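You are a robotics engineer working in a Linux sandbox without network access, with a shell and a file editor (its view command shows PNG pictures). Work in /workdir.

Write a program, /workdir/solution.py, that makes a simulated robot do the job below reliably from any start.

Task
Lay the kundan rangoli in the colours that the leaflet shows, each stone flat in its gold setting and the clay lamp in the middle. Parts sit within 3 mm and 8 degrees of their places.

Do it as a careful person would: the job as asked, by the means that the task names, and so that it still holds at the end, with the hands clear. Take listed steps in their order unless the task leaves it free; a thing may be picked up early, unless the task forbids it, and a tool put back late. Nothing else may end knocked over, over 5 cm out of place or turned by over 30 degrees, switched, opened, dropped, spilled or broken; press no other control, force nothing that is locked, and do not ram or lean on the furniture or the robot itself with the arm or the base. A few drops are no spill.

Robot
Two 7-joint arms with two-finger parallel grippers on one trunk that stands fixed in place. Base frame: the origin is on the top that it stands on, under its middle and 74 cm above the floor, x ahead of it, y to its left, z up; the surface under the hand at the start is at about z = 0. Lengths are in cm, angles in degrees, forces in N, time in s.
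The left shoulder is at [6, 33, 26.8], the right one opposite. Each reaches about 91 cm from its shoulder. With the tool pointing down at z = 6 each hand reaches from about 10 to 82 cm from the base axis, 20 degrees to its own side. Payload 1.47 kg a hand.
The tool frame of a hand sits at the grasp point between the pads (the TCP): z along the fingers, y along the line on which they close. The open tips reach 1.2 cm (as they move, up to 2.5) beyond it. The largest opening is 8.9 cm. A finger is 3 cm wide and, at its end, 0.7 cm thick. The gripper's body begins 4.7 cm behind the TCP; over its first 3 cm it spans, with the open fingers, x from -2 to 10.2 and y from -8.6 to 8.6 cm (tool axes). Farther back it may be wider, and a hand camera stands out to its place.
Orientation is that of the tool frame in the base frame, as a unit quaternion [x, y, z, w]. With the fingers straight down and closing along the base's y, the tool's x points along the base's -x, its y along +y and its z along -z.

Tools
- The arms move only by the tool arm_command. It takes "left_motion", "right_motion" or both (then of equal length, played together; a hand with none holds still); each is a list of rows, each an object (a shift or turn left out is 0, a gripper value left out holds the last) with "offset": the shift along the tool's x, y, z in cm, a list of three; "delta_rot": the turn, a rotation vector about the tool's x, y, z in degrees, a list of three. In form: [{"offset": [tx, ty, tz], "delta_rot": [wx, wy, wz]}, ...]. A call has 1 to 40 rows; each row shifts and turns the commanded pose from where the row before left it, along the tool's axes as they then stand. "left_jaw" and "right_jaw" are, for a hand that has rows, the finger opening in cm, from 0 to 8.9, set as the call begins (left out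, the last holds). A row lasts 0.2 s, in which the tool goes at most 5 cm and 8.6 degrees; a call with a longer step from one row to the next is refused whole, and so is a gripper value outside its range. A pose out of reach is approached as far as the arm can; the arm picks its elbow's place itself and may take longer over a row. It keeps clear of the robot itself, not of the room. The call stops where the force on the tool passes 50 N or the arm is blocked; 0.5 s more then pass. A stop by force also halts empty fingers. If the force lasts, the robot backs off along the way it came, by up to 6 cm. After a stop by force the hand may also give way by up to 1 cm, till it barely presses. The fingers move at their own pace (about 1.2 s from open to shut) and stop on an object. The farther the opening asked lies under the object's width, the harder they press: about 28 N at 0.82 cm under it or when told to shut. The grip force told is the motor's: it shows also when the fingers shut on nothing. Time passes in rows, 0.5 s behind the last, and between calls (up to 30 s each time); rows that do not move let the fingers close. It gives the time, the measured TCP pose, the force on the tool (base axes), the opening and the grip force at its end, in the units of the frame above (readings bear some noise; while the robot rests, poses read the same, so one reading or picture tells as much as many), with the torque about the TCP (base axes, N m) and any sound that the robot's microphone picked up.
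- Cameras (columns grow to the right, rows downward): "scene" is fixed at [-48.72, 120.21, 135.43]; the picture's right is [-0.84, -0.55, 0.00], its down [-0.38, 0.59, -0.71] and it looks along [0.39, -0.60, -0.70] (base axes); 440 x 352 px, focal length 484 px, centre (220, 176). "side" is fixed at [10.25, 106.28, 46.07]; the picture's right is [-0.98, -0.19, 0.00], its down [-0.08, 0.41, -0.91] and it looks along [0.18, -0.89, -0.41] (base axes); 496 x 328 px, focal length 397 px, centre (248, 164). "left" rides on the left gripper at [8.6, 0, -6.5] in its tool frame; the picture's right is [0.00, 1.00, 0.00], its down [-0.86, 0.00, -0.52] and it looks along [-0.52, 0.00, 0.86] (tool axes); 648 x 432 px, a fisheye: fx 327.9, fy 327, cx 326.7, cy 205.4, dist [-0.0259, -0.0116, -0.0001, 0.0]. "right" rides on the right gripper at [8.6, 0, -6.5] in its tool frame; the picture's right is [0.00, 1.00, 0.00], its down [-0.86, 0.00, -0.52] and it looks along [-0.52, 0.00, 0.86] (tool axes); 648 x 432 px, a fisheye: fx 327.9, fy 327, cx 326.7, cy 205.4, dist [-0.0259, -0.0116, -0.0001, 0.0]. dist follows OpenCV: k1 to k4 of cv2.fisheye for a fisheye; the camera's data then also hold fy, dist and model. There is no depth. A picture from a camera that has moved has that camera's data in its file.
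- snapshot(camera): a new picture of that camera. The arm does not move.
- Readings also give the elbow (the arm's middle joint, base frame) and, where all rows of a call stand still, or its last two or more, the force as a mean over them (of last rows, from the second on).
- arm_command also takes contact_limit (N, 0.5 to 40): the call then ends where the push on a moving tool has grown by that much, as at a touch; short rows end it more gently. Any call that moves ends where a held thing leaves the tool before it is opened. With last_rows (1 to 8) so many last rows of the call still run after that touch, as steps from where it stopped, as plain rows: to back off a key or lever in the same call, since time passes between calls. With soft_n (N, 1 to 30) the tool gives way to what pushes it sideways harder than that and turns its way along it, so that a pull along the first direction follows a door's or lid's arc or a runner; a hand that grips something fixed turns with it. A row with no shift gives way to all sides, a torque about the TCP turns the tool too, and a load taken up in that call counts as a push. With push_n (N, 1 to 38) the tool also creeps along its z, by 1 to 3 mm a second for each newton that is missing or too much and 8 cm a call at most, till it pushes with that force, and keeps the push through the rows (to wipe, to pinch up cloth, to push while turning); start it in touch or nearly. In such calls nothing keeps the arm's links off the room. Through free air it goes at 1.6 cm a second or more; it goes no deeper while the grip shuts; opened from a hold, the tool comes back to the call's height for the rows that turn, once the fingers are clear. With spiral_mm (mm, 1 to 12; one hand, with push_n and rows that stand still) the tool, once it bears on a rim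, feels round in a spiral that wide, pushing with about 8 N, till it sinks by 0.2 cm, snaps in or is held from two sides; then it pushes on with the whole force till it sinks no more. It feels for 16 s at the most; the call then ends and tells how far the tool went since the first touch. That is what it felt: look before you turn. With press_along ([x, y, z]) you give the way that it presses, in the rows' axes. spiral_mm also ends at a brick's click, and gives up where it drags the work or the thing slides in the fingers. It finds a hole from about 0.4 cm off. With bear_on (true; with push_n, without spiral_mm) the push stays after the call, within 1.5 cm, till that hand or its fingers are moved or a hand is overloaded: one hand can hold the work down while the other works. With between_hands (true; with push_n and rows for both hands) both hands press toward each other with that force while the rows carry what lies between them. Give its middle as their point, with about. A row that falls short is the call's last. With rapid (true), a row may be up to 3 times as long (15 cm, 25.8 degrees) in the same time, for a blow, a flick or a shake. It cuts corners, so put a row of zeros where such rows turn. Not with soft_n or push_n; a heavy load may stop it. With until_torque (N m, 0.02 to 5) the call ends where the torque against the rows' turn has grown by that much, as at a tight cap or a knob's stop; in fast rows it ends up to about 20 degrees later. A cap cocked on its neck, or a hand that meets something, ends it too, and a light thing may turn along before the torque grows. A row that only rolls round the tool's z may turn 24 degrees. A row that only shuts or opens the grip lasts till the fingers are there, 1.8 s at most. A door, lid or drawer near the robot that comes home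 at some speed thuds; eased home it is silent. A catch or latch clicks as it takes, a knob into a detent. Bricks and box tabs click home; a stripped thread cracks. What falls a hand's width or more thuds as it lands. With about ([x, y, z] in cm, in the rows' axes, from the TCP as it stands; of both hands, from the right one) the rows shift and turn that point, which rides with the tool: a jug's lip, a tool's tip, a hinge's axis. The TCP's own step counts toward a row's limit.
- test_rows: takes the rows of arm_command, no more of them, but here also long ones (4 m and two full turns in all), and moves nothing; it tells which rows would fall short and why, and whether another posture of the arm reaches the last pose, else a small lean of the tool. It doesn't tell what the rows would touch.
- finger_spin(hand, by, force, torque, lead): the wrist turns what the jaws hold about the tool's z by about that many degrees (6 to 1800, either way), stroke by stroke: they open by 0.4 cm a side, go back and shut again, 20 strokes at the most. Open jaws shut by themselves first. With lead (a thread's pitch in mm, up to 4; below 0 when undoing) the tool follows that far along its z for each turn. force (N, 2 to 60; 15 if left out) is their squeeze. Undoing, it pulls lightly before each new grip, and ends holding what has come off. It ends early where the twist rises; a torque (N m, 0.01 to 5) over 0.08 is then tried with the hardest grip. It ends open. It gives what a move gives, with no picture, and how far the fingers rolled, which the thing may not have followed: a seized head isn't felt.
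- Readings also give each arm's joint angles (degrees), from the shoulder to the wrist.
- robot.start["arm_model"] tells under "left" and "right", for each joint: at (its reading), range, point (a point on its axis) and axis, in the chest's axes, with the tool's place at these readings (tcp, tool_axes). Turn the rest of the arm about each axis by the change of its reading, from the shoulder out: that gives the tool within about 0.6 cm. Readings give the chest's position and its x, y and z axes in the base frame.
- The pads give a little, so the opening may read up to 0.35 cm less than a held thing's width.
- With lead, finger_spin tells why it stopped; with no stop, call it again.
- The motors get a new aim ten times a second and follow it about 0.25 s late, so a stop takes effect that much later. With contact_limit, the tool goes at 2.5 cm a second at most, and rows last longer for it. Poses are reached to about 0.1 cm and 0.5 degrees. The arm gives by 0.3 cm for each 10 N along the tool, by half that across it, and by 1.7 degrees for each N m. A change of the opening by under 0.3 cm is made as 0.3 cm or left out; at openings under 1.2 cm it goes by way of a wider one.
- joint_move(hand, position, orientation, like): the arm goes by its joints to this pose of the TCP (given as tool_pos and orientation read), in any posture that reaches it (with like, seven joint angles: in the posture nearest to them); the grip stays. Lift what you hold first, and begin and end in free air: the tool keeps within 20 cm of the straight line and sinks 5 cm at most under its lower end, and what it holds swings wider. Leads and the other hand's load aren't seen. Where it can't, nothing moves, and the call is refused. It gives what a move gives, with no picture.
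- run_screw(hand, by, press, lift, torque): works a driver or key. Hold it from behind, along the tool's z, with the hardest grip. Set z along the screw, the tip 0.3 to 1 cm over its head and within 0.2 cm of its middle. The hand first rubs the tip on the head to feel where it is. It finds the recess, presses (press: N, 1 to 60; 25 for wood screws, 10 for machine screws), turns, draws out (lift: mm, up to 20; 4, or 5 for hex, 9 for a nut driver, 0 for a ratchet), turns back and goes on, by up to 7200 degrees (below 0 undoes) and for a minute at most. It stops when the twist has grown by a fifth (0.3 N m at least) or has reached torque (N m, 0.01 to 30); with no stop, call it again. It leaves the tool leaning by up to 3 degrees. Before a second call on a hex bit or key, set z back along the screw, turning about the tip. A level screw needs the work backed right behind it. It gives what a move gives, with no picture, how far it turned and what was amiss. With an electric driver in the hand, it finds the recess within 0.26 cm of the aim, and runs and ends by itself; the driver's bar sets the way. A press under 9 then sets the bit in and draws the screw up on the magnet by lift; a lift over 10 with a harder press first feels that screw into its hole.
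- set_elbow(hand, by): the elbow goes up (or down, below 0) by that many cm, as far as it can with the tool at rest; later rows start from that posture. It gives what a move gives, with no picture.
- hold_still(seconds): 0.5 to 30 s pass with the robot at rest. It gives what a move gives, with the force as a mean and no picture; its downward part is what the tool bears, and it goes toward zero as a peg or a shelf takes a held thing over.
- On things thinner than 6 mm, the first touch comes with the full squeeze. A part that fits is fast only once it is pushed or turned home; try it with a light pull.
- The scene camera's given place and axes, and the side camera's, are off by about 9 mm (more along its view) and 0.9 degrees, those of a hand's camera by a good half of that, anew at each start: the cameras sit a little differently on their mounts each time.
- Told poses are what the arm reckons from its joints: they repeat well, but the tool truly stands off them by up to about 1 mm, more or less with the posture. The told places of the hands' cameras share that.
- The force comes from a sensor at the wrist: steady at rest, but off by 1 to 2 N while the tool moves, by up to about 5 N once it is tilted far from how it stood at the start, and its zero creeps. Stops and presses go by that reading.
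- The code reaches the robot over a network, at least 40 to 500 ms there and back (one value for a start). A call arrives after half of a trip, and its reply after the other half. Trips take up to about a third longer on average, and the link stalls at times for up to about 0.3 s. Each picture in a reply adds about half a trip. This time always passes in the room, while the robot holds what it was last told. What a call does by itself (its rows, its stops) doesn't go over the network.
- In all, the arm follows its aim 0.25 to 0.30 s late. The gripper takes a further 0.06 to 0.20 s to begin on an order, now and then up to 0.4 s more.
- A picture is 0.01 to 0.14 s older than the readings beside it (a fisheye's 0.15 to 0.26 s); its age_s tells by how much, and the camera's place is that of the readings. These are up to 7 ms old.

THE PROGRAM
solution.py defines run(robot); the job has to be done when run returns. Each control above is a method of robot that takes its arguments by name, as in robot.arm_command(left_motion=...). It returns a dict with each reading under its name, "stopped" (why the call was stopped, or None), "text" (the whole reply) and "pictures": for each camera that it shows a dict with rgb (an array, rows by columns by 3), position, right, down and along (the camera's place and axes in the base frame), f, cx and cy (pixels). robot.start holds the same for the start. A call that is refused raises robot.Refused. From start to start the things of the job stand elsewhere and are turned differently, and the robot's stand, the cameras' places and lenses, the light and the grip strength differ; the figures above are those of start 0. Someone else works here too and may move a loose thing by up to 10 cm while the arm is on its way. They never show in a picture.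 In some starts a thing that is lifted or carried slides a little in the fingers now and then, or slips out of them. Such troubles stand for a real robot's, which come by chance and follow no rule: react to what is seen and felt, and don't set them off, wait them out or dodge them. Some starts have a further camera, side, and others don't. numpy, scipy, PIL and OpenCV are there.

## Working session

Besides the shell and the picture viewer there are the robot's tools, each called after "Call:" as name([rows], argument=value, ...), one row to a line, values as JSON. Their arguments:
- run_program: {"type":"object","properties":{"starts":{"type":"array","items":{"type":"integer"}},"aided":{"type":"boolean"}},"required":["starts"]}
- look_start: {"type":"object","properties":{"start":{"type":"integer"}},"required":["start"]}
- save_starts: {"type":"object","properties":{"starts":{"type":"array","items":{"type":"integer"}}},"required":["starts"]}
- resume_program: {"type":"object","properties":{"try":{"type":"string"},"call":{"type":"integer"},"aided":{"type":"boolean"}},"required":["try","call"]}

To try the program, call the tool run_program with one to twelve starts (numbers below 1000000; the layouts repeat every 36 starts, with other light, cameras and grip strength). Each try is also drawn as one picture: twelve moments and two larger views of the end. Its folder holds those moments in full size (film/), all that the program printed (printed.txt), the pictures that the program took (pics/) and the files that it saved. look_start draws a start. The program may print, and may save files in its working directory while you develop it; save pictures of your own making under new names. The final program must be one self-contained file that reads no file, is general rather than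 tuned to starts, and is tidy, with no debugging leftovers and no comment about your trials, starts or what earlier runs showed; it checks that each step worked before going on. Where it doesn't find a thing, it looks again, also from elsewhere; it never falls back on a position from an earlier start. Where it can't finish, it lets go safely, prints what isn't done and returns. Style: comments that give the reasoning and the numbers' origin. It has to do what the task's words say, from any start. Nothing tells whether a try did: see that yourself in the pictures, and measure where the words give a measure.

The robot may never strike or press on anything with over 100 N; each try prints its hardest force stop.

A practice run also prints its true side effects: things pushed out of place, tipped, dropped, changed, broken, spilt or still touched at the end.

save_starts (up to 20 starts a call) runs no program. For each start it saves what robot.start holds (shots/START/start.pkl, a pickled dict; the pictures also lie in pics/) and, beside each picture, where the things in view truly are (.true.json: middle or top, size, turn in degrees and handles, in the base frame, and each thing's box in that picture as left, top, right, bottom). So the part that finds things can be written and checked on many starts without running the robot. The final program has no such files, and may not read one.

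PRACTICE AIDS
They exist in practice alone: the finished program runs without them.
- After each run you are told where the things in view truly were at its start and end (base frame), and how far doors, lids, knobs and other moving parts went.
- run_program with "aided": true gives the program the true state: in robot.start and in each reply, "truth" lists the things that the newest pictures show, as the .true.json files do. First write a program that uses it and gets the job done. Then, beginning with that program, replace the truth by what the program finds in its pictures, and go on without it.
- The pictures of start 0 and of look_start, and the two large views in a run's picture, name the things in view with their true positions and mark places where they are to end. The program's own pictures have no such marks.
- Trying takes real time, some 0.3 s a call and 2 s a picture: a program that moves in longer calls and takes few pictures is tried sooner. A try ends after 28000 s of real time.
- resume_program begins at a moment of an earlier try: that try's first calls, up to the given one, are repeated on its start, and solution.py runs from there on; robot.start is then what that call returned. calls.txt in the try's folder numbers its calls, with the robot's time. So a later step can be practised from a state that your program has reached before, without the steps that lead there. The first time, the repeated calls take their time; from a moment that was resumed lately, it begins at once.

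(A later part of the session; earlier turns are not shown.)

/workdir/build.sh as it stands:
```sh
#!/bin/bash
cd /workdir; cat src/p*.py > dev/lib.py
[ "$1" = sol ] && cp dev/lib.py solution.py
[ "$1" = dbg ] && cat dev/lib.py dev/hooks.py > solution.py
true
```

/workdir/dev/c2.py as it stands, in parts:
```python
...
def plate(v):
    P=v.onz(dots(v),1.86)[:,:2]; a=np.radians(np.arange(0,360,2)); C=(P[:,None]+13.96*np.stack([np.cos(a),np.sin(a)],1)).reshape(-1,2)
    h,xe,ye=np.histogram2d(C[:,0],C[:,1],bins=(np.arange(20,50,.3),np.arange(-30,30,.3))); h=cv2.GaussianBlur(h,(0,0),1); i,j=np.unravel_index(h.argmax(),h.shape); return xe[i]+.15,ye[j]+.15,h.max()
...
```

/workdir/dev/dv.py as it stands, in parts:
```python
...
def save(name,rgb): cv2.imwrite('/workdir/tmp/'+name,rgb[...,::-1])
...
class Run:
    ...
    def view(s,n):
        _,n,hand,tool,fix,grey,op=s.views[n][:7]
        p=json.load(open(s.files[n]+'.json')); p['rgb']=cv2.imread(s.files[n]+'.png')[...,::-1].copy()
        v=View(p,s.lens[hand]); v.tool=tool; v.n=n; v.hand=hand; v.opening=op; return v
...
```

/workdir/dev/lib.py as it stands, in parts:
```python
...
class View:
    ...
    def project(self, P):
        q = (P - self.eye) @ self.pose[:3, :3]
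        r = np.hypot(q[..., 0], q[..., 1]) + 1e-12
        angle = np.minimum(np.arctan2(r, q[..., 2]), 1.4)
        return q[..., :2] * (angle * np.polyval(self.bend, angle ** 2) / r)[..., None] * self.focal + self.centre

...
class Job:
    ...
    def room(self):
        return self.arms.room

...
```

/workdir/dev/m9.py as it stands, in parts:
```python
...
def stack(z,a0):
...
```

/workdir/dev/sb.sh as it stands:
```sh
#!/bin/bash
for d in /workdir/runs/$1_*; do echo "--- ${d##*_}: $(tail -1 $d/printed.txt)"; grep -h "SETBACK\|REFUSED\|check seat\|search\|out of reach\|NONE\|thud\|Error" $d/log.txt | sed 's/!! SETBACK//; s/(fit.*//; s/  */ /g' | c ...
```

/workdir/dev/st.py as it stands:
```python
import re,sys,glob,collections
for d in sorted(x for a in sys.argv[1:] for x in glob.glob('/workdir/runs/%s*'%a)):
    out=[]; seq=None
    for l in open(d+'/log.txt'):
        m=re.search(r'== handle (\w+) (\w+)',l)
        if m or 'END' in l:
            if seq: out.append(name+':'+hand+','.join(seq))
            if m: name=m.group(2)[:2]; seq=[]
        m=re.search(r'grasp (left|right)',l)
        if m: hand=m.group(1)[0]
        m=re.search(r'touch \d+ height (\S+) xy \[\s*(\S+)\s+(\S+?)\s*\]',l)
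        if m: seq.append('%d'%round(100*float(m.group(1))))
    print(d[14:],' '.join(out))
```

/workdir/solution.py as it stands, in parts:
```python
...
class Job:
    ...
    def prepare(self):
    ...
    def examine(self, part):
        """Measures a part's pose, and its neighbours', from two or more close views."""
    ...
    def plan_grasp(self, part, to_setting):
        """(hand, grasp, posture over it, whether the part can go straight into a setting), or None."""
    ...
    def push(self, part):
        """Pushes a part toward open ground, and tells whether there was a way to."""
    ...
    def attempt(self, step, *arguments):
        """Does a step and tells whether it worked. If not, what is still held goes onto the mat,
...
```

Call:
run_program(starts=[11,6,21,8,13,16,34,31], aided=true)

```text
start 11: the program ran to its end; ended at 1018 s after 475 calls; force stops 0; side effects: none; picture: runs/020_start11/film.png
truly, at the start (base frame, cm): drop stone middle [36.2, -19.2, 1.9], turned -106.0 degrees; drop stone middle [25.1, 30.6, 1.9], turned -70.0 degrees; drop stone middle [28.5, -40.2, 1.0], turned -150.0 degrees; drop stone middle [32.1, 52.4, 1.0], turned -117.0 degrees; drop stone middle [7.3, 18.8, 1.0], turned -157.0 degrees; drop stone middle [15.2, 19.3, 1.0], turned -9.0 degrees; diamond stone middle [43.8, -23.2, 1.9], turned 57.0 degrees; diamond stone middle [8.7, -16.7, 1.0], turned -127.0 degrees; diamond stone middle [34.7, -32.3, 1.9], turned 176.0 degrees; diamond stone middle [48.3, 40.7, 1.9], turned -175.0 degrees; diamond stone middle [42.6, 30.5, 1.9], turned 65.0 degrees; diamond stone middle [52.8, -28.3, 1.3], turned 81.0 degrees; octagon stone middle [22.7, -17.5, 1.9], turned 3.0 degrees; octagon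 stone middle [13.6, -5.5, 1.0], turned -179.0 degrees; octagon stone middle [39.5, 42.3, 1.9], turned -142.0 degrees; octagon stone middle [43.9, 50.1, 1.3], turned 6.0 degrees
truly, at the end (base frame, cm): drop stone middle [28.5, 10.5, 2.8], turned 150.0 degrees; drop stone middle [34.5, 14.0, 2.8], turned 90.0 degrees; drop stone middle [34.5, 0.1, 2.8], turned -90.0 degrees; drop stone middle [28.5, 3.5, 2.8], turned -150.0 degrees; drop stone middle [40.5, 10.5, 2.8], turned 30.0 degrees; drop stone middle [40.5, 3.5, 2.8], turned -30.0 degrees; diamond stone middle [39.8, -2.2, 2.8], turned -60.0 degrees; diamond stone middle [29.2, 16.3, 2.8], turned -60.0 degrees; diamond stone middle [23.8, 7.0, 2.8], turned 0.0 degrees; diamond stone middle [45.2, 7.1, 2.8], turned -180.0 degrees; diamond stone middle [39.8, 16.3, 2.8], turned 60.0 degrees; diamond stone middle [29.2, -2.3, 2.8], turned -120.0 degrees; octagon stone middle [23.8, 13.2, 2.8], turned 105.0 degrees; octagon stone middle [23.9, 0.9, 2.8], turned -105.0 degrees; octagon stone middle [45.2, 13.2, 2.8], turned -15.0 degrees; octagon stone middle [34.5, 19.3, 2.8], turned 135.0 degrees
laid 19 setbacks 0 calls 475 real 926

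start 6: the program ran to its end; ended at 1200 s after 604 calls; force stops 0; side effects: none; picture: runs/020_start6/film.png
truly, at the start (base frame, cm): drop stone middle [27.8, -48.6, 1.0], turned -166.0 degrees; drop stone middle [43.1, 29.7, 1.9], turned 107.0 degrees; drop stone middle [35.1, -25.6, 1.9], turned -64.0 degrees; drop stone middle [36.5, 39.3, 1.5], turned 176.0 degrees; drop stone middle [36.0, 32.9, 1.9], turned -153.0 degrees; drop stone middle [30.7, 18.8, 1.9], turned -28.0 degrees; diamond stone middle [43.4, -45.3, 1.4], turned 6.0 degrees; diamond stone middle [19.6, -45.9, 1.4], turned -127.0 degrees; diamond stone middle [20.2, -28.6, 1.9], turned 86.0 degrees; diamond stone middle [25.1, 30.4, 1.9], turned 107.0 degrees; diamond stone middle [6.7, 12.0, 1.0], turned -44.0 degrees; diamond stone middle [37.6, -38.8, 1.9], turned -101.0 degrees; octagon stone middle [7.2, -13.4, 1.0], turned -109.0 degrees; octagon stone middle [14.5, -27.9, 1.9], turned -30.0 degrees; octagon stone middle [44.1, 17.1, 1.9], turned 78.0 degrees; octagon stone middle [30.1, 45.0, 1.0], turned -121.0 degrees
truly, at the end (base frame, cm): drop stone middle [23.4, 0.5, 2.8], turned 150.0 degrees; drop stone middle [35.5, -6.4, 2.8], turned -30.0 degrees; drop stone middle [29.5, -10.0, 2.8], turned -90.0 degrees; drop stone middle [23.4, -6.5, 2.8], turned -150.0 degrees; drop stone middle [35.5, 0.4, 2.8], turned 30.0 degrees; drop stone middle [29.4, 4.0, 2.8], turned 90.0 degrees; diamond stone middle [34.8, 6.3, 2.8], turned -120.0 degrees; diamond stone middle [24.1, 6.3, 2.8], turned -60.0 degrees; diamond stone middle [34.9, -12.3, 2.8], turned 120.0 degrees; diamond stone middle [24.1, -12.2, 2.8], turned -120.0 degrees; diamond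 stone middle [18.8, -3.0, 2.8], turned 180.0 degrees; diamond stone middle [40.1, -3.0, 2.8], turned 0.0 degrees; octagon stone middle [18.8, 3.1, 2.8], turned 150.0 degrees; octagon stone middle [40.1, -9.1, 2.8], turned -120.0 degrees; octagon stone middle [40.1, 3.1, 2.8], turned -14.0 degrees; octagon stone middle [18.8, -9.1, 2.8], turned 75.0 degrees
laid 19 setbacks 5 calls 604 real 1176

start 21: the program ran to its end; ended at 956 s after 479 calls; force stops 0; side effects: none; picture: runs/020_start21/film.png
truly, at the start (base frame, cm): drop stone middle [52.7, -20.7, 1.5], turned -129.0 degrees; drop stone middle [45.3, 46.2, 1.9], turned 4.0 degrees; drop stone middle [25.2, -19.6, 1.9], turned 10.0 degrees; drop stone middle [49.0, 40.5, 1.9], turned -16.0 degrees; drop stone middle [27.5, 39.1, 1.9], turned -91.0 degrees; drop stone middle [34.4, 54.1, 1.6], turned -113.0 degrees; diamond stone middle [30.5, -8.5, 1.9], turned 89.0 degrees; diamond stone middle [34.0, -22.5, 1.9], turned -85.0 degrees; diamond stone middle [12.5, -2.8, 1.0], turned 179.0 degrees; diamond stone middle [16.4, 32.3, 1.0], turned 137.0 degrees; diamond stone middle [37.0, 44.9, 1.9], turned 165.0 degrees; diamond stone middle [11.9, -19.1, 1.0], turned 85.0 degrees; octagon stone middle [43.4, -7.2, 1.9], turned -122.0 degrees; octagon stone middle [25.3, -13.5, 1.9], turned 151.0 degrees; octagon stone middle [43.8, 59.8, 1.0], turned 41.0 degrees; octagon stone middle [16.8, 51.4, 1.3], turned 89.0 degrees
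truly, at the end (base frame, cm): drop stone middle [28.5, 15.5, 2.8], turned 150.0 degrees; drop stone middle [34.5, 19.0, 2.8], turned 90.0 degrees; drop stone middle [34.5, 5.1, 2.8], turned -90.0 degrees; drop stone middle [40.5, 8.6, 2.8], turned -30.0 degrees; drop stone middle [40.5, 15.5, 2.8], turned 30.0 degrees; drop stone middle [28.4, 8.5, 2.8], turned -150.0 degrees; diamond stone middle [39.9, 2.7, 2.8], turned -60.0 degrees; diamond stone middle [29.1, 21.3, 2.8], turned -61.0 degrees; diamond stone middle [23.8, 12.0, 2.8], turned 179.0 degrees; diamond stone middle [29.1, 2.7, 2.8], turned -121.0 degrees; diamond stone middle [39.8, 21.2, 2.8], turned -120.0 degrees; diamond stone middle [45.2, 12.0, 2.8], turned 0.0 degrees; octagon stone middle [34.5, -0.3, 2.8], turned 45.0 degrees; octagon stone middle [23.8, 5.9, 2.8], turned -60.0 degrees; octagon stone middle [45.1, 18.2, 2.8], turned 165.0 degrees; octagon stone middle [34.5, 24.3, 2.8], turned 180.0 degrees
laid 19 setbacks 1 calls 479 real 916

start 8: the program ran to its end; ended at 1320 s after 587 calls; force stops 0; side effects: none; picture: runs/020_start8/film.png
truly, at the start (base frame, cm): drop stone middle [21.6, -37.0, 1.9], turned -44.0 degrees; drop stone middle [40.6, 22.7, 1.9], turned 139.0 degrees; drop stone middle [38.0, -31.6, 1.9], turned 33.0 degrees; drop stone middle [53.3, 42.1, 1.0], turned 167.0 degrees; drop stone middle [14.5, 24.3, 1.0], turned -30.0 degrees; drop stone middle [47.0, 27.4, 1.9], turned 96.0 degrees; diamond stone middle [37.9, -24.1, 1.9], turned -59.0 degrees; diamond stone middle [33.3, -38.5, 1.9], turned 82.0 degrees; diamond stone middle [49.2, -48.2, 1.0], turned 2.0 degrees; diamond stone middle [34.0, 40.0, 1.4], turned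 64.0 degrees; diamond stone middle [32.2, 17.0, 1.9], turned -74.0 degrees; diamond stone middle [18.1, -47.5, 1.0], turned -178.0 degrees; octagon stone middle [29.2, -46.5, 1.3], turned -11.0 degrees; octagon stone middle [20.5, -23.5, 1.9], turned -44.0 degrees; octagon stone middle [25.9, 32.1, 1.9], turned -38.0 degrees; octagon stone middle [11.3, 17.8, 1.0], turned -58.0 degrees
truly, at the end (base frame, cm): drop stone middle [34.5, -10.0, 2.8], turned -90.0 degrees; drop stone middle [28.5, -6.5, 2.8], turned -150.0 degrees; drop stone middle [40.5, 0.4, 2.8], turned 30.0 degrees; drop stone middle [34.5, 4.0, 2.8], turned 91.0 degrees; drop stone middle [28.5, 0.5, 2.8], turned 150.0 degrees; drop stone middle [40.5, -6.5, 2.8], turned -30.0 degrees; diamond stone middle [39.9, -12.3, 2.8], turned -60.0 degrees; diamond stone middle [29.2, -12.2, 2.8], turned 60.0 degrees; diamond stone middle [23.8, -3.0, 2.8], turned 180.0 degrees; diamond stone middle [29.2, 6.2, 2.8], turned 120.0 degrees; diamond stone middle [39.9, 6.3, 2.8], turned -120.0 degrees; diamond stone middle [45.2, -3.0, 2.8], turned 0.0 degrees; octagon stone middle [45.1, 3.1, 2.8], turned -61.0 degrees; octagon stone middle [23.8, -9.2, 2.8], turned -60.0 degrees; octagon stone middle [23.8, 3.2, 2.8], turned -75.0 degrees; octagon stone middle [45.2, -9.2, 2.8], turned -30.0 degrees
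laid 19 setbacks 7 calls 587 real 1208

start 13: the program ran to its end; ended at 1154 s after 494 calls; force stops 0; side effects: none; picture: runs/020_start13/film.png
truly, at the start (base frame, cm): drop stone middle [18.1, -6.3, 1.7], turned -8.0 degrees; drop stone middle [51.5, 38.6, 1.8], turned -129.0 degrees; drop stone middle [26.0, -37.6, 1.0], turned -58.0 degrees; drop stone middle [41.2, 38.3, 1.9], turned 18.0 degrees; drop stone middle [21.6, 38.6, 1.9], turned 74.0 degrees; drop stone middle [13.3, 51.6, 1.0], turned -140.0 degrees; diamond stone middle [10.2, -21.6, 1.0], turned 44.0 degrees; diamond stone middle [13.8, 4.2, 1.0], turned -102.0 degrees; diamond stone middle [50.8, -16.1, 1.9], turned -97.0 degrees; diamond stone middle [36.2, 31.7, 1.9], turned -70.0 degrees; diamond stone middle [45.5, 46.0, 1.9], turned 32.0 degrees; diamond stone middle [43.4, -31.8, 1.3], turned -159.0 degrees; octagon stone middle [28.3, -22.1, 1.9], turned 101.0 degrees; octagon stone middle [7.5, -12.5, 1.0], turned -19.0 degrees; octagon stone middle [27.4, 58.4, 1.0], turned 15.0 degrees; octagon stone middle [37.5, 59.8, 1.0], turned 7.0 degrees
truly, at the end (base frame, cm): drop stone middle [34.5, 5.1, 2.8], turned -90.0 degrees; drop stone middle [34.5, 19.0, 2.8], turned 90.0 degrees; drop stone middle [28.4, 15.5, 2.8], turned 150.0 degrees; drop stone middle [40.6, 8.6, 2.8], turned -30.0 degrees; drop stone middle [40.5, 15.5, 2.8], turned 31.0 degrees; drop stone middle [28.5, 8.5, 2.8], turned -150.0 degrees; diamond stone middle [23.8, 12.0, 2.8], turned 0.0 degrees; diamond stone middle [29.1, 2.7, 2.8], turned -120.0 degrees; diamond stone middle [39.9, 2.8, 2.8], turned -60.0 degrees; diamond stone middle [45.2, 12.0, 2.8],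 turned 0.0 degrees; diamond stone middle [39.9, 21.3, 2.8], turned 60.0 degrees; diamond stone middle [29.2, 21.2, 2.8], turned -60.0 degrees; octagon stone middle [23.9, 18.2, 2.8], turned 105.0 degrees; octagon stone middle [23.8, 5.8, 2.8], turned -15.0 degrees; octagon stone middle [45.1, 18.1, 2.8], turned 120.0 degrees; octagon stone middle [45.2, 5.9, 2.8], turned -165.0 degrees
laid 19 setbacks 1 calls 494 real 1035

start 16: the program ran to its end; ended at 1116 s after 483 calls; force stops 0; side effects: none; picture: runs/020_start16/film.png
truly, at the start (base frame, cm): drop stone middle [32.2, -29.8, 1.9], turned 96.0 degrees; drop stone middle [36.9, 16.9, 1.9], turned -88.0 degrees; drop stone middle [28.4, -50.1, 1.0], turned -155.0 degrees; drop stone middle [28.8, 31.2, 1.9], turned 107.0 degrees; drop stone middle [20.8, 32.8, 1.9], turned 179.0 degrees; drop stone middle [46.9, 44.4, 1.0], turned 79.0 degrees; diamond stone middle [43.0, -48.4, 1.0], turned -15.0 degrees; diamond stone middle [13.8, -10.2, 1.0], turned 54.0 degrees; diamond stone middle [24.9, -30.8, 1.9], turned 117.0 degrees; diamond stone middle [28.9, 43.7, 1.0], turned 97.0 degrees; diamond stone middle [44.1, 19.4, 1.9], turned -17.0 degrees; diamond stone middle [16.9, -29.9, 1.3], turned 87.0 degrees; octagon stone middle [47.2, -38.6, 1.9], turned 15.0 degrees; octagon stone middle [13.3, -41.4, 1.0], turned -140.0 degrees; octagon stone middle [52.1, 26.2, 1.4], turned 73.0 degrees; octagon stone middle [19.5, 39.0, 1.5], turned 51.0 degrees
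truly, at the end (base frame, cm): drop stone middle [40.5, 0.4, 2.8], turned 30.0 degrees; drop stone middle [28.5, -6.5, 2.8], turned -150.0 degrees; drop stone middle [34.5, -10.0, 2.8], turned -90.0 degrees; drop stone middle [40.5, -6.4, 2.8], turned -30.0 degrees; drop stone middle [28.5, 0.5, 2.8], turned 150.0 degrees; drop stone middle [34.5, 4.0, 2.8], turned 91.0 degrees; diamond stone middle [23.7, -3.0, 2.8], turned 0.0 degrees; diamond stone middle [29.1, -12.2, 2.8], turned 60.0 degrees; diamond stone middle [39.9, -12.3, 2.8], turned 120.0 degrees; diamond stone middle [29.1, 6.3, 2.8], turned 120.0 degrees; diamond stone middle [39.9, 6.3, 2.8], turned -120.0 degrees; diamond stone middle [45.2, -3.0, 2.8], turned 180.0 degrees; octagon stone middle [45.2, 3.2, 2.8], turned -150.0 degrees; octagon stone middle [23.9, -9.2, 2.8], turned -105.0 degrees; octagon stone middle [23.8, 3.2, 2.8], turned 60.0 degrees; octagon stone middle [45.1, -9.1, 2.8], turned 105.0 degrees
laid 19 setbacks 0 calls 483 real 1011

start 34: the program ran to its end; ended at 1226 s after 596 calls; force stops 0; side effects: none; picture: runs/020_start34/film.png
truly, at the start (base frame, cm): drop stone middle [47.6, -12.5, 1.9], turned -15.0 degrees; drop stone middle [17.7, 38.2, 1.5], turned -94.0 degrees; drop stone middle [7.3, 8.7, 1.0], turned 7.0 degrees; drop stone middle [47.1, 46.4, 1.9], turned 81.0 degrees; drop stone middle [30.2, 39.1, 1.9], turned 157.0 degrees; drop stone middle [38.6, 56.7, 1.9], turned -160.0 degrees; diamond stone middle [36.6, -27.1, 1.0], turned -37.0 degrees; diamond stone middle [17.7, -11.4, 1.5], turned -15.0 degrees; diamond stone middle [5.6, -12.2, 1.0], turned 30.0 degrees; diamond stone middle [48.0, 39.3, 1.9], turned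 -168.0 degrees; diamond stone middle [37.6, 44.3, 1.9], turned 116.0 degrees; diamond stone middle [26.4, -20.9, 1.9], turned 74.0 degrees; octagon stone middle [46.6, -19.6, 1.9], turned -120.0 degrees; octagon stone middle [14.7, 9.8, 1.0], turned -141.0 degrees; octagon stone middle [24.8, 46.3, 1.9], turned -9.0 degrees; octagon stone middle [29.6, 60.1, 1.3], turned -9.0 degrees
truly, at the end (base frame, cm): drop stone middle [34.5, 10.1, 2.8], turned -90.0 degrees; drop stone middle [40.6, 13.5, 2.8], turned -30.0 degrees; drop stone middle [28.5, 20.4, 2.8], turned 150.0 degrees; drop stone middle [34.5, 23.9, 2.8], turned 90.0 degrees; drop stone middle [40.5, 20.4, 2.8], turned 30.0 degrees; drop stone middle [28.5, 13.6, 2.8], turned -151.0 degrees; diamond stone middle [39.9, 7.7, 2.8], turned -60.0 degrees; diamond stone middle [29.1, 26.3, 2.8], turned -60.0 degrees; diamond stone middle [23.8, 17.0, 2.8], turned 180.0 degrees; diamond stone middle [45.3, 17.0, 2.8], turned 0.0 degrees; diamond stone middle [39.9, 26.3, 2.8], turned 60.0 degrees; diamond stone middle [29.1, 7.7, 2.8], turned -120.0 degrees; octagon stone middle [23.8, 23.2, 2.8], turned -120.0 degrees; octagon stone middle [23.8, 10.8, 2.8], turned 75.0 degrees; octagon stone middle [45.1, 23.1, 2.8], turned 165.0 degrees; octagon stone middle [45.2, 10.8, 2.8], turned -165.0 degrees
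laid 19 setbacks 8 calls 596 real 1126

start 31: the program ran to its end; ended at 1078 s after 507 calls; force stops 0; side effects: none; picture: runs/020_start31/film.png
truly, at the start (base frame, cm): drop stone middle [47.4, -31.7, 1.9], turned -63.0 degrees; drop stone middle [39.7, 45.3, 1.0], turned -174.0 degrees; drop stone middle [46.5, -39.3, 1.9], turned 47.0 degrees; drop stone middle [28.6, 17.8, 1.9], turned -115.0 degrees; drop stone middle [17.0, 21.6, 1.4], turned 124.0 degrees; drop stone middle [49.2, 27.0, 1.9], turned -157.0 degrees; diamond stone middle [26.1, -32.4, 1.9], turned -104.0 degrees; diamond stone middle [17.9, -23.4, 1.4], turned 60.0 degrees; diamond stone middle [21.7, -42.6, 1.9], turned 114.0 degrees; diamond stone middle [45.0, 17.9, 1.9], turned -104.0 degrees; diamond stone middle [9.2, 12.4, 1.0], turned -139.0 degrees; diamond stone middle [25.1, -23.3, 1.9], turned -125.0 degrees; octagon stone middle [19.3, -36.4, 1.9], turned -176.0 degrees; octagon stone middle [2.5, -17.9, 1.0], turned -55.0 degrees; octagon stone middle [24.9, 46.0, 1.0], turned 134.0 degrees; octagon stone middle [41.7, 34.1, 1.9], turned 1.0 degrees
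truly, at the end (base frame, cm): drop stone middle [40.5, 0.5, 2.8], turned 30.0 degrees; drop stone middle [40.6, -6.5, 2.8], turned -30.0 degrees; drop stone middle [34.5, -10.0, 2.8], turned -90.0 degrees; drop stone middle [28.4, -6.5, 2.8], turned -150.0 degrees; drop stone middle [28.4, 0.5, 2.8], turned 150.0 degrees; drop stone middle [34.5, 4.0, 2.8], turned 90.0 degrees; diamond stone middle [39.9, 6.3, 2.8], turned 60.0 degrees; diamond stone middle [45.2, -3.0, 2.8], turned 0.0 degrees; diamond stone middle [39.9, -12.3, 2.8], turned -60.0 degrees; diamond stone middle [29.2, 6.3, 2.8], turned -60.0 degrees; diamond stone middle [23.8, -3.0, 2.8], turned -180.0 degrees; diamond stone middle [29.1, -12.3, 2.8], turned -120.0 degrees; octagon stone middle [34.5, -15.3, 2.8], turned 90.0 degrees; octagon stone middle [45.2, -9.1, 2.8], turned -30.0 degrees; octagon stone middle [45.1, 3.1, 2.8], turned 165.0 degrees; octagon stone middle [23.8, -9.2, 2.8], turned -15.0 degrees
laid 19 setbacks 3 calls 507 real 1010
```

```bash
cd /workdir && dev/sb.sh 020 | cut -c1-150; grep -l PUSH runs/020_*/log.txt; python dev/st.py 020
```

```text
--- start11: laid 19 setbacks 0 calls 475 real 926
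--- start13: laid 19 setbacks 1 calls 494 real 1035
[ 428 993] the pink octagon stands on the rim 
--- start16: laid 19 setbacks 0 calls 483 real 1011
[ 380 875] REFUSED joint_move it found no way there; nothing moved [ 0.1 -19.9 0. 85. 0. 50. 21.7] [ 3. -3. -1
[ 479 1106] check seat orange diamond
--- start21: laid 19 setbacks 1 calls 479 real 916
[ 269 539] the blue diamond is not where it was measured 
--- start31: laid 19 setbacks 3 calls 507 real 1010
[ 70 157] the red drop is not in the fingers 
[ 193 406] the green drop stands on the rim 
[ 384 809] the yellow octagon stands on the rim 
--- start34: laid 19 setbacks 8 calls 596 real 1126
[ 87 157] the red drop is no longer where it was 
[ 95 175] the green drop is not where it was measured 
[ 156 301] the arm did not arrive: stopped (right hand): the held thing left the tool; the commanded pose is n
[ 156 301] the red drop is not in the fingers 
[ 257 528] the green drop is not where it was measured 
[ 284 595] the arm did not arrive: stopped (left hand): the held thing left the tool; the commanded pose is no
[ 284 595] the green drop is not in the fingers 
[ 367 760] the orange diamond has moved in the fingers 
[ 515 1056] REFUSED joint_move it found no way there; nothing moved [-56.9 -29.9 -8.9 163.8 4.7 68.2 110.1] [ 
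--- start6: laid 19 setbacks 5 calls 604 real 1176
[ 90 183] the arm did not arrive: stopped (right hand): the held thing left the tool; the commanded pose is no
[ 90 183] the red drop is not in the fingers 
[ 296 600] the blue diamond stands on the rim 
[ 334 662] the orange diamond stands on the rim 
[ 384 757] the blue diamond stands on the rim 
--- start8: laid 19 setbacks 7 calls 587 real 1208
[ 151 341] the red drop stands on the rim 
[ 185 423] the arm did not arrive: stopped (left hand): the held thing left the tool; the commanded pose is no
[ 185 423] the green drop is not in the fingers 
[ 198 452] the green drop is not in the fingers 
[ 212 478] the green drop is not in the fingers 
[ 327 725] the orange diamond stands on the rim 
[ 558 1252] the pink octagon stands on the rim 
020_start11 la:r29,-1 dr:r2 dr:r-5 dr:r-5 dr:r-3 dr:r-3 dr:l-5 di:l26,38,-2 di:l-7 di:r5 di:r27,-5 di:r-4 di:r4 oc:r-6 oc:r-4 oc:r-7 oc:l0 oc:l-3 oc:l24,23,-5
020_start13 la:r3 dr:r-4 dr:r26,3 dr:r2 dr:l-13 dr:l-7 dr:l21,-10 di:l29,-2 di:l-2 di:l30,39,4 di:r1 di:r-6 di:r6 oc:r-1 oc:r-6 oc:r24,-4 oc:l27,28,28,25,24,27,27,24,27 oc:l-11 oc:l-5 oc:r-2
020_start16 la:r4 dr:r0 dr:r2 dr:l-5 dr:l-5 dr:r23,-7 dr:l-8 di:l-7 di:l4 di:r1 di:r3 di:r-2 di:r25,29,-4 oc:r17,-3 oc:r-2 oc:r3 oc:l18,-11 oc:l27,33,21,27,25,-4 oc:l24,35,-3
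020_start21 la:r31,33,35,1 dr:r-3 dr:r24,-1 dr:l-4 dr:l24,-8 dr:l-12 dr:l-2 di:l28,16,26,2 di:r21,-5 di:r4 di:r3 di:l26,52,1 di:l28,-3 oc:l1 oc:l-5 oc:l27,-6 oc:r26,-3 oc:r-6 oc:r23,5
020_start31 la:r4 dr:r0 dr:r30,29,-1 dr:l-6 dr:l24,-5 dr:l23,22,19,23,38,26,27,54,35 dr:l-8 dr:l-1 di:l-6 di:l-2 di:r-2 di:r-1 di:r-2 di:r-4 oc:l45,48,13,51,46,49,13,61,42 oc:l-3 oc:l-2 oc:l22,-8 oc:r-3 oc:l-2 oc:r11
020_start34 la:r3 dr:r-6 dr:l-2 dr:l-8 dr:r-5 dr:l26,18,-2 dr:l-2 di:l2 di:l4 di:r31,33,-1 di:r-6 di:r4 di:r2 oc:r12,-9 oc:r-5 oc:l26,28,-3 oc:l1 oc:l-11 oc:l42,38,-1
020_start6 la:r4 dr:r-3 dr:r-1 dr:l-7 dr:l-8 dr:l-4 dr:l-5 di:l0 di:l0 di:l53,51,23,56,57,55,23,57,21 di:r24,48,23,56,58,50,35,61,24 di:r19,57,57,52,51,42,51,58,20 di:r-1 di:r1 di:r4 di:l-9 oc:l-9 oc:l18,-17 oc:l1 oc:r-9 oc:l16,16,31,25,17,41,20,-10 oc:r27,6
020_start8 la:r3 dr:r15,-10 dr:l-4 dr:l-6 dr:r33,52,19,37,51,22,29,56,17 dr:l-5 dr:l-12 dr:l1 di:l-3 di:l27,47,56,25,55,56,28,44,26 di:l0 di:r1 di:r-1 di:r-5 di:r-5 oc:r26,-3 oc:r20,-8 oc:r-7 oc:l-2 oc:l23,-6 oc:l20,22,27,30,18,36,35,36,34 oc:r-5
```

View /workdir/runs/020_start8/film.png

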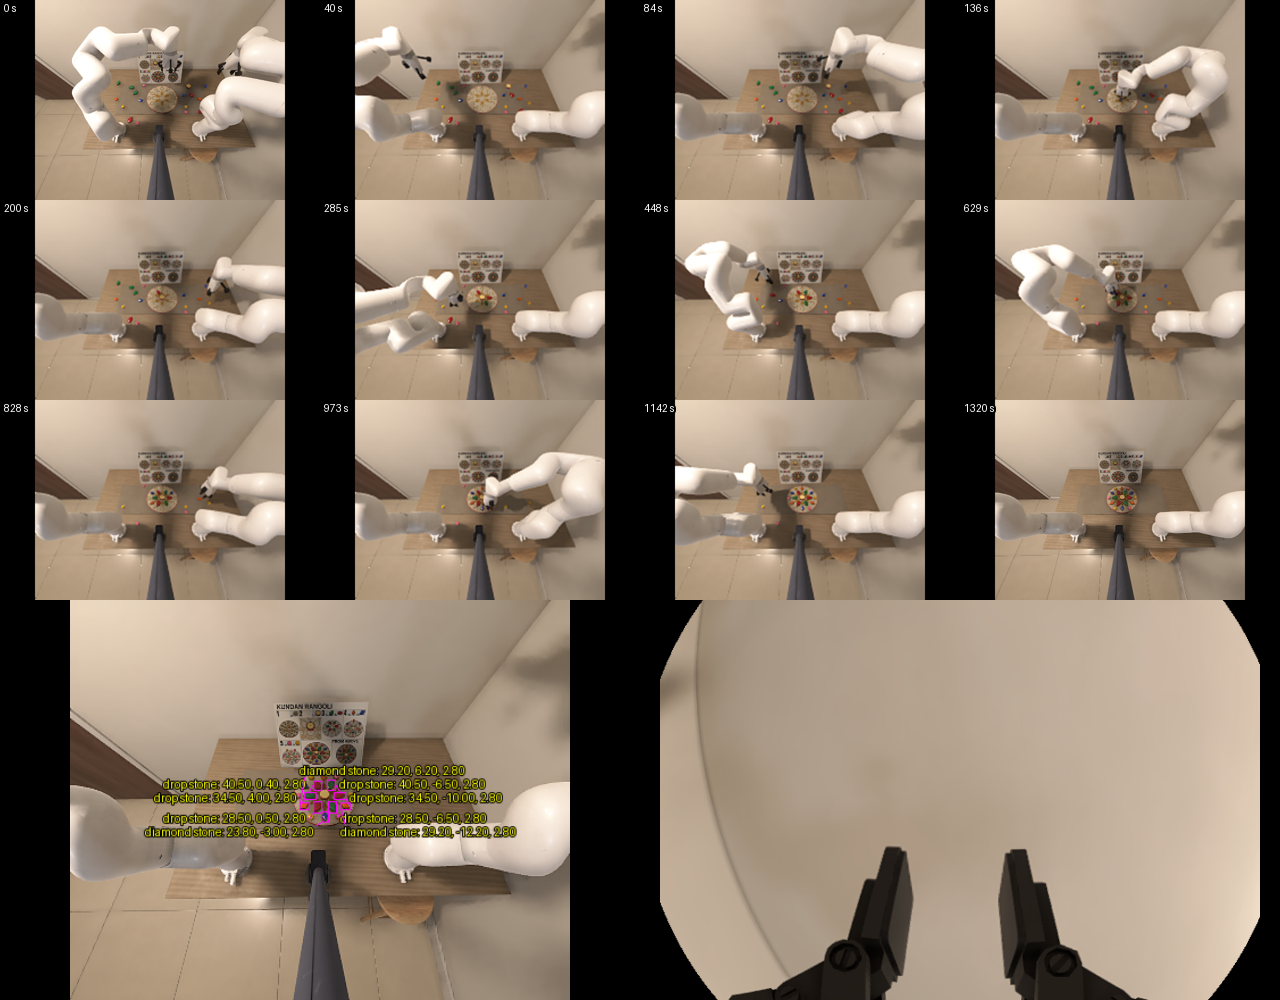

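```bash
cd /workdir && ls runs/020_start8/pics | head -24 | tr '\n' ' '; ls runs/020_start8/pics | tail -12 | tr '\n' ' '; sed -n 1,40p dev/dv.py; sed -n 120,196p src/p5_plate.py
```

```text
000_left.json 000_left.png 000_right.json 000_right.png 000_scene.json 000_scene.png 000_side.json 000_side.png 002_left.json 002_left.png 006_left.json 006_left.png 009_left.json 009_left.png 011_left.json 011_left.png 014_left.json 014_left.png 016_left.json 016_left.png 020_left.json 020_left.png 022_left.json 022_left.png 633_right.json 633_right.png 635_right.json 635_right.png 637_right.json 637_right.png 639_right.json 639_right.png 641_right.json 641_right.png 643_right.json 643_right.png from lib import *
import pickle,sys
np.set_printoptions(suppress=True,precision=2,linewidth=170)
def grid(ims,cols):
    H=max(i.shape[0] for i in ims);W=max(i.shape[1] for i in ims); M=np.zeros(((len(ims)+cols-1)//cols*H,cols*W,3),np.uint8)
    for k,i in enumerate(ims): M[k//cols*H:k//cols*H+i.shape[0],k%cols*W:k%cols*W+i.shape[1]]=i
    return M
def save(name,rgb): cv2.imwrite('/workdir/tmp/'+name,rgb[...,::-1])
def show(v,tint,pose,out=260,edges=True,text="",floor=-9):
    sh=SHAPE_OF[tint]; c=v.project(centre_of(sh,pose)); h=(sh.radius+.8)*328/np.linalg.norm(centre_of(sh,pose)-v.eye); k=out/(2*h)
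    g=np.linspace(-h,h,out); uv=np.stack(np.meshgrid(g,g),-1)+c
    im=cv2.remap(v.picture['rgb'],uv.astype(np.float32),None,cv2.INTER_CUBIC); im=(255*(im/255.)**.75).astype(np.uint8)
    p,px,n=outline_of(v,sh,pose,floor)
    if len(p):
        o,cl=edge_offsets(v,tint,px,n,2.5)
        for a,b,w in zip(px,px+n*o[:,None],cl):
            cv2.circle(im,tuple(((a-c+h)*k*16).astype(int)),12,(0,255,255),-1,cv2.LINE_AA,4)
            if edges and w>.2: cv2.circle(im,tuple(((b-c+h)*k*16).astype(int)),8,(255,0,255),-1,cv2.LINE_AA,4)
    cv2.putText(im,text,(3,14),0,.45,(255,255,255))
    return im
def old():
    d=pickle.load(open('/workdir/runs/005_start0/data.pkl','rb')); p=np.load('/workdir/tmp/p_005_start0.npy'); L={h:Lens() for h in HANDS}
    L['left'].fix=p[6:16]; L['right'].fix=p[16:26]; L['left'].grey=np.array([1.2,.99,.81]); L['right'].grey=np.array([1.2,.99,.81]); V=[]
    for e in d['log']:
        if e['cam'] in L: v=View(e['rep']['pictures'][e['cam']],L[e['cam']]); v.tag=e['tag']; v.hand=e['cam']; V.append(v)
    return V,L
def pp(sh,T): return '%s tilt %.1f yaw %.1f'%(centre_of(sh,T),tilt_of(T),np.degrees(np.arctan2(T[1,0],T[0,0])))
import json,glob
class Run:
    def __init__(s,name):
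        s.dir=glob.glob('/workdir/runs/%s*'%name)[0]; d=pickle.load(open(s.dir+'/log.pkl','rb')); s.log=d['log']; s.plate=d['plate']
        s.room=Room(s.plate); vars(s.room).update(d['room']); s.views={e[1]:e for e in s.log if e[0]=='view'}
        s.lens={}; fs=sorted((f[:-4] for f in glob.glob(s.dir+'/pics/*.png') if '/000_' not in f),key=lambda f:int(f.split('/')[-1].split('_')[0])); s.files=dict(zip(sorted(s.views)[::-1],fs[::-1]))
        for e in s.views.values(): L=Lens(); L.fix=e[4]; L.grey=e[5]; s.lens[e[2]]=L
    def view(s,n):
        _,n,hand,tool,fix,grey,op=s.views[n][:7]
        p=json.load(open(s.files[n]+'.json')); p['rgb']=cv2.imread(s.files[n]+'.png')[...,::-1].copy()
        v=View(p,s.lens[hand]); v.tool=tool; v.n=n; v.hand=hand; v.opening=op; return v
    def held(s,n): return [e for e in s.log if e[0]=='held' and e[1]==n]
    lens.fix, x[14:] = x[4:14], 0
    return arrange(x)


def mat_colour(view, plate):
    """The colour of the mat beside the plate, scaled to a mean of 1."""
    P = plate[:3, 3] * [1, 1, 0] + [[(x, y, MAT_TOP) for x in range(-12, 13)] for y in (-24, -21, -18, 18, 21, 24)]
    pixels = view.project(P)
    colours = (view.sample(pixels) * view.lens.grey)[view.holds(pixels)]
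    colours = colours[colours.mean(1) > np.median(colours.mean(1)) / 2]
    return np.median(colours / colours.mean(1, keepdims=True), 0)


def wood_edge(views, axis, expected, span, z, wood_side):
    """Where the wooden top is cut off along an axis, within 8 cm of where that is expected.
    wood_side is 1 if the wood lies beyond the edge, else -1. Returns None if no edge shows."""
    offsets = np.arange(-9, 9, 0.1)
    across, along = np.meshgrid(expected + offsets, np.linspace(*span, 30))
    P = np.stack([across, along, np.full_like(across, z)] if axis == 0 else [along, across, np.full_like(across, z)], -1)
    evidence = np.zeros(len(offsets))
    for view in views:
        pixels = view.project(P)
        colours = view.sample(pixels) + 6
        warmth = np.clip(np.log(colours[..., 0] / colours[..., 2]), -0.05, 0.2)
        step = cv2.filter2D(warmth, -1, wood_side * np.sign(np.arange(-8, 9.0))[None] / 8)
        good = view.holds(pixels) & (colours.mean(-1) > 40) & (np.linalg.norm(P - view.eye, axis=-1) < 70)
        evidence += (step * cv2.erode(good.astype(np.uint8), np.ones((1, 17)))).sum(0)
    return expected + offsets[evidence.argmax()] if evidence.max() > 0.6 else None


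def measure_room(views, room):
    """Moves the mat's edges and the walls to where the views show them."""
    x0, x1, y0, y1 = room.mat
    for k, (expected, span) in enumerate(zip(room.mat, [(y0, y1)] * 2 + [(x0, x1)] * 2)):
        # Only from over the mat is its edge seen without its side.
        over = [view for view in views if (view.eye[k // 2] - expected) * (-1) ** k > 0]
        edge = wood_edge(over, k // 2, expected, span, MAT_TOP, -(-1) ** k)
        room.mat[k] = expected if edge is None else edge
    right = wood_edge(views, 1, room.right_wall, (x0, room.front_wall), 0, 1)
    front = wood_edge(views, 0, room.front_wall, (room.right_wall, y0 - 8), 0, -1)  # clear of the leaflet
    room.right_wall = room.right_wall if right is None else right
    room.front_wall = room.front_wall if front is None else front


# The leaflet's picture FROM ABOVE: its middle (to the right, up the sheet) and its radius.
PLAN_AT, PLAN_RADIUS = (12.5, 7.07), 5.15


def on_leaflet(foot, xy):
    """Where points of the plate (x away from the robot, y to its left) are in that picture."""
    right, up = PLAN_AT[0] - xy[..., 1], PLAN_AT[1] + xy[..., 0]
    return np.stack([foot[..., 0] + up * np.cos(LEAFLET_SLOPE), foot[..., 1] - right,
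                     up * np.sin(LEAFLET_SLOPE) + 0 * foot[..., 0]], -1)


def read_leaflet(view, foot):
    """The leaflet's true foot, and {(shape, direction): tint} for the stones; None if unclear."""
    def brightness(feet, radius):
        return np.log(view.sample(view.project(on_leaflet(feet[:, None], regular(40, radius)))).mean(-1) + 6)
    # The picture is a dark disc on white paper.
    for reach, cell in ((6.0, 0.25), (0.3, 0.05)):
        feet = foot + np.mgrid[-reach:reach:cell, -reach:reach:cell].reshape(2, -1).T
        contrast = brightness(feet, PLAN_RADIUS + 0.15) - brightness(feet, PLAN_RADIUS - 0.15)
        foot = feet[np.clip(contrast, -0.4, 0.4).mean(1).argmax()]
    tints = {}
    for shape, radius, directions in STEPS[1:]:
        for direction in directions:
            spot = (radius * turn("z", direction)[:2, 0] + regular(8, 0.5)) * PLAN_RADIUS / PLATE_RADIUS
            colours = view.sample(view.project(on_leaflet(foot, spot[None])))
            hue, saturation = hue_and_saturation(np.median(colours, 1, keepdims=True))
            offs = {tint: abs(wrap(hue.item() - np.mean(TINTS[tint][:2])))
                    for tint in SHAPE_OF if SHAPE_OF[tint] is shape}
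            tint = min(offs, key=offs.get)
            if offs[tint] > 35 or saturation.item() < 0.15:
                return None
            tints[shape, direction] = tint
    return foot, tints
```

```bash
cd /workdir/dev && python - <<'EOF'
from dv import *
R=Run('020_start8'); ns=sorted(R.views)
print(ns[:10],ns[-6:])
def top(v,n=500):
    g=np.linspace(15.5,-15.5,n); P=np.stack([g[:,None]+0*g[None],0*g[:,None]+g[None],np.full((n,n),1.3)],-1)+R.plate[:3,3]
    return cv2.remap(v.picture['rgb'],v.project(P).astype(np.float32),None,cv2.INTER_CUBIC)
v=R.view(ns[6]); n=750
u=np.linspace(-21,21,n); w=np.linspace(29.7,0,int(n*29.7/42)); f=R.room.leaflet_foot
P=np.stack([f[0]+w[:,None]*.5+0*u[None], f[1]-u[None]+0*w[:,None], w[:,None]*.866+0*u[None]],-1)
leaf=cv2.remap(v.picture['rgb'],v.project(P).astype(np.float32),None,cv2.INTER_CUBIC)
last=[k for k in ns if True][-1]
save('chk.png',np.hstack([leaf[:530],np.pad(top(R.view(last),530),((0,0),(0,0),(0,0)))]))
EOF
```

```text
[2, 5, 7, 9, 11, 13, 15, 17, 19, 21] [576, 578, 580, 582, 584, 586]
```

View /workdir/tmp/chk.png

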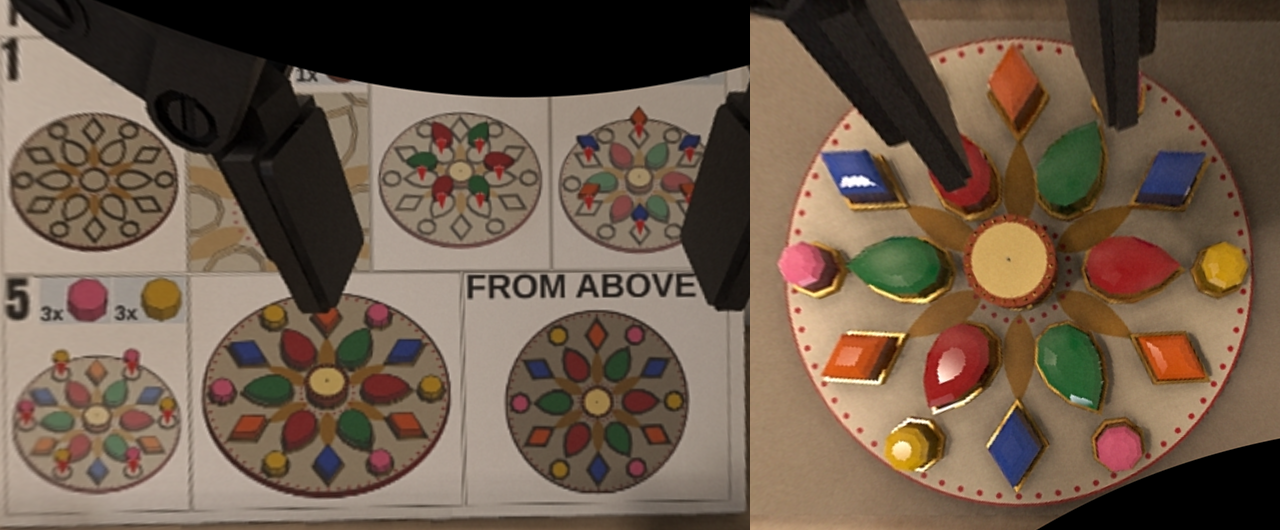

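```bash
cd /workdir && cat > dev/probe_push.py <<'EOF'

def _work(s):
    s.prepare()
    near = sorted(s.parts, key=lambda p: np.linalg.norm(np.abs(p.place[:2]) - [6, 33]))[:3]
    for p in near:
        def step():
            s.examine(p); a = p.place.copy(); f = p.face
            ok = s.push(p); b = p.place.copy()
            s.examine(p)
            print(p, a, f, ok, 'expected', b[:2], 'found', p.place, p.face, 'grasp', bool(s.plan_grasp(p, True)))
        if not s.attempt(step): print(p, 'setback')
    s.settings = []
Job.work = _work
EOF
./build.sh dbg && cat dev/probe_push.py >> solution.py
```

```text
(no output)
```

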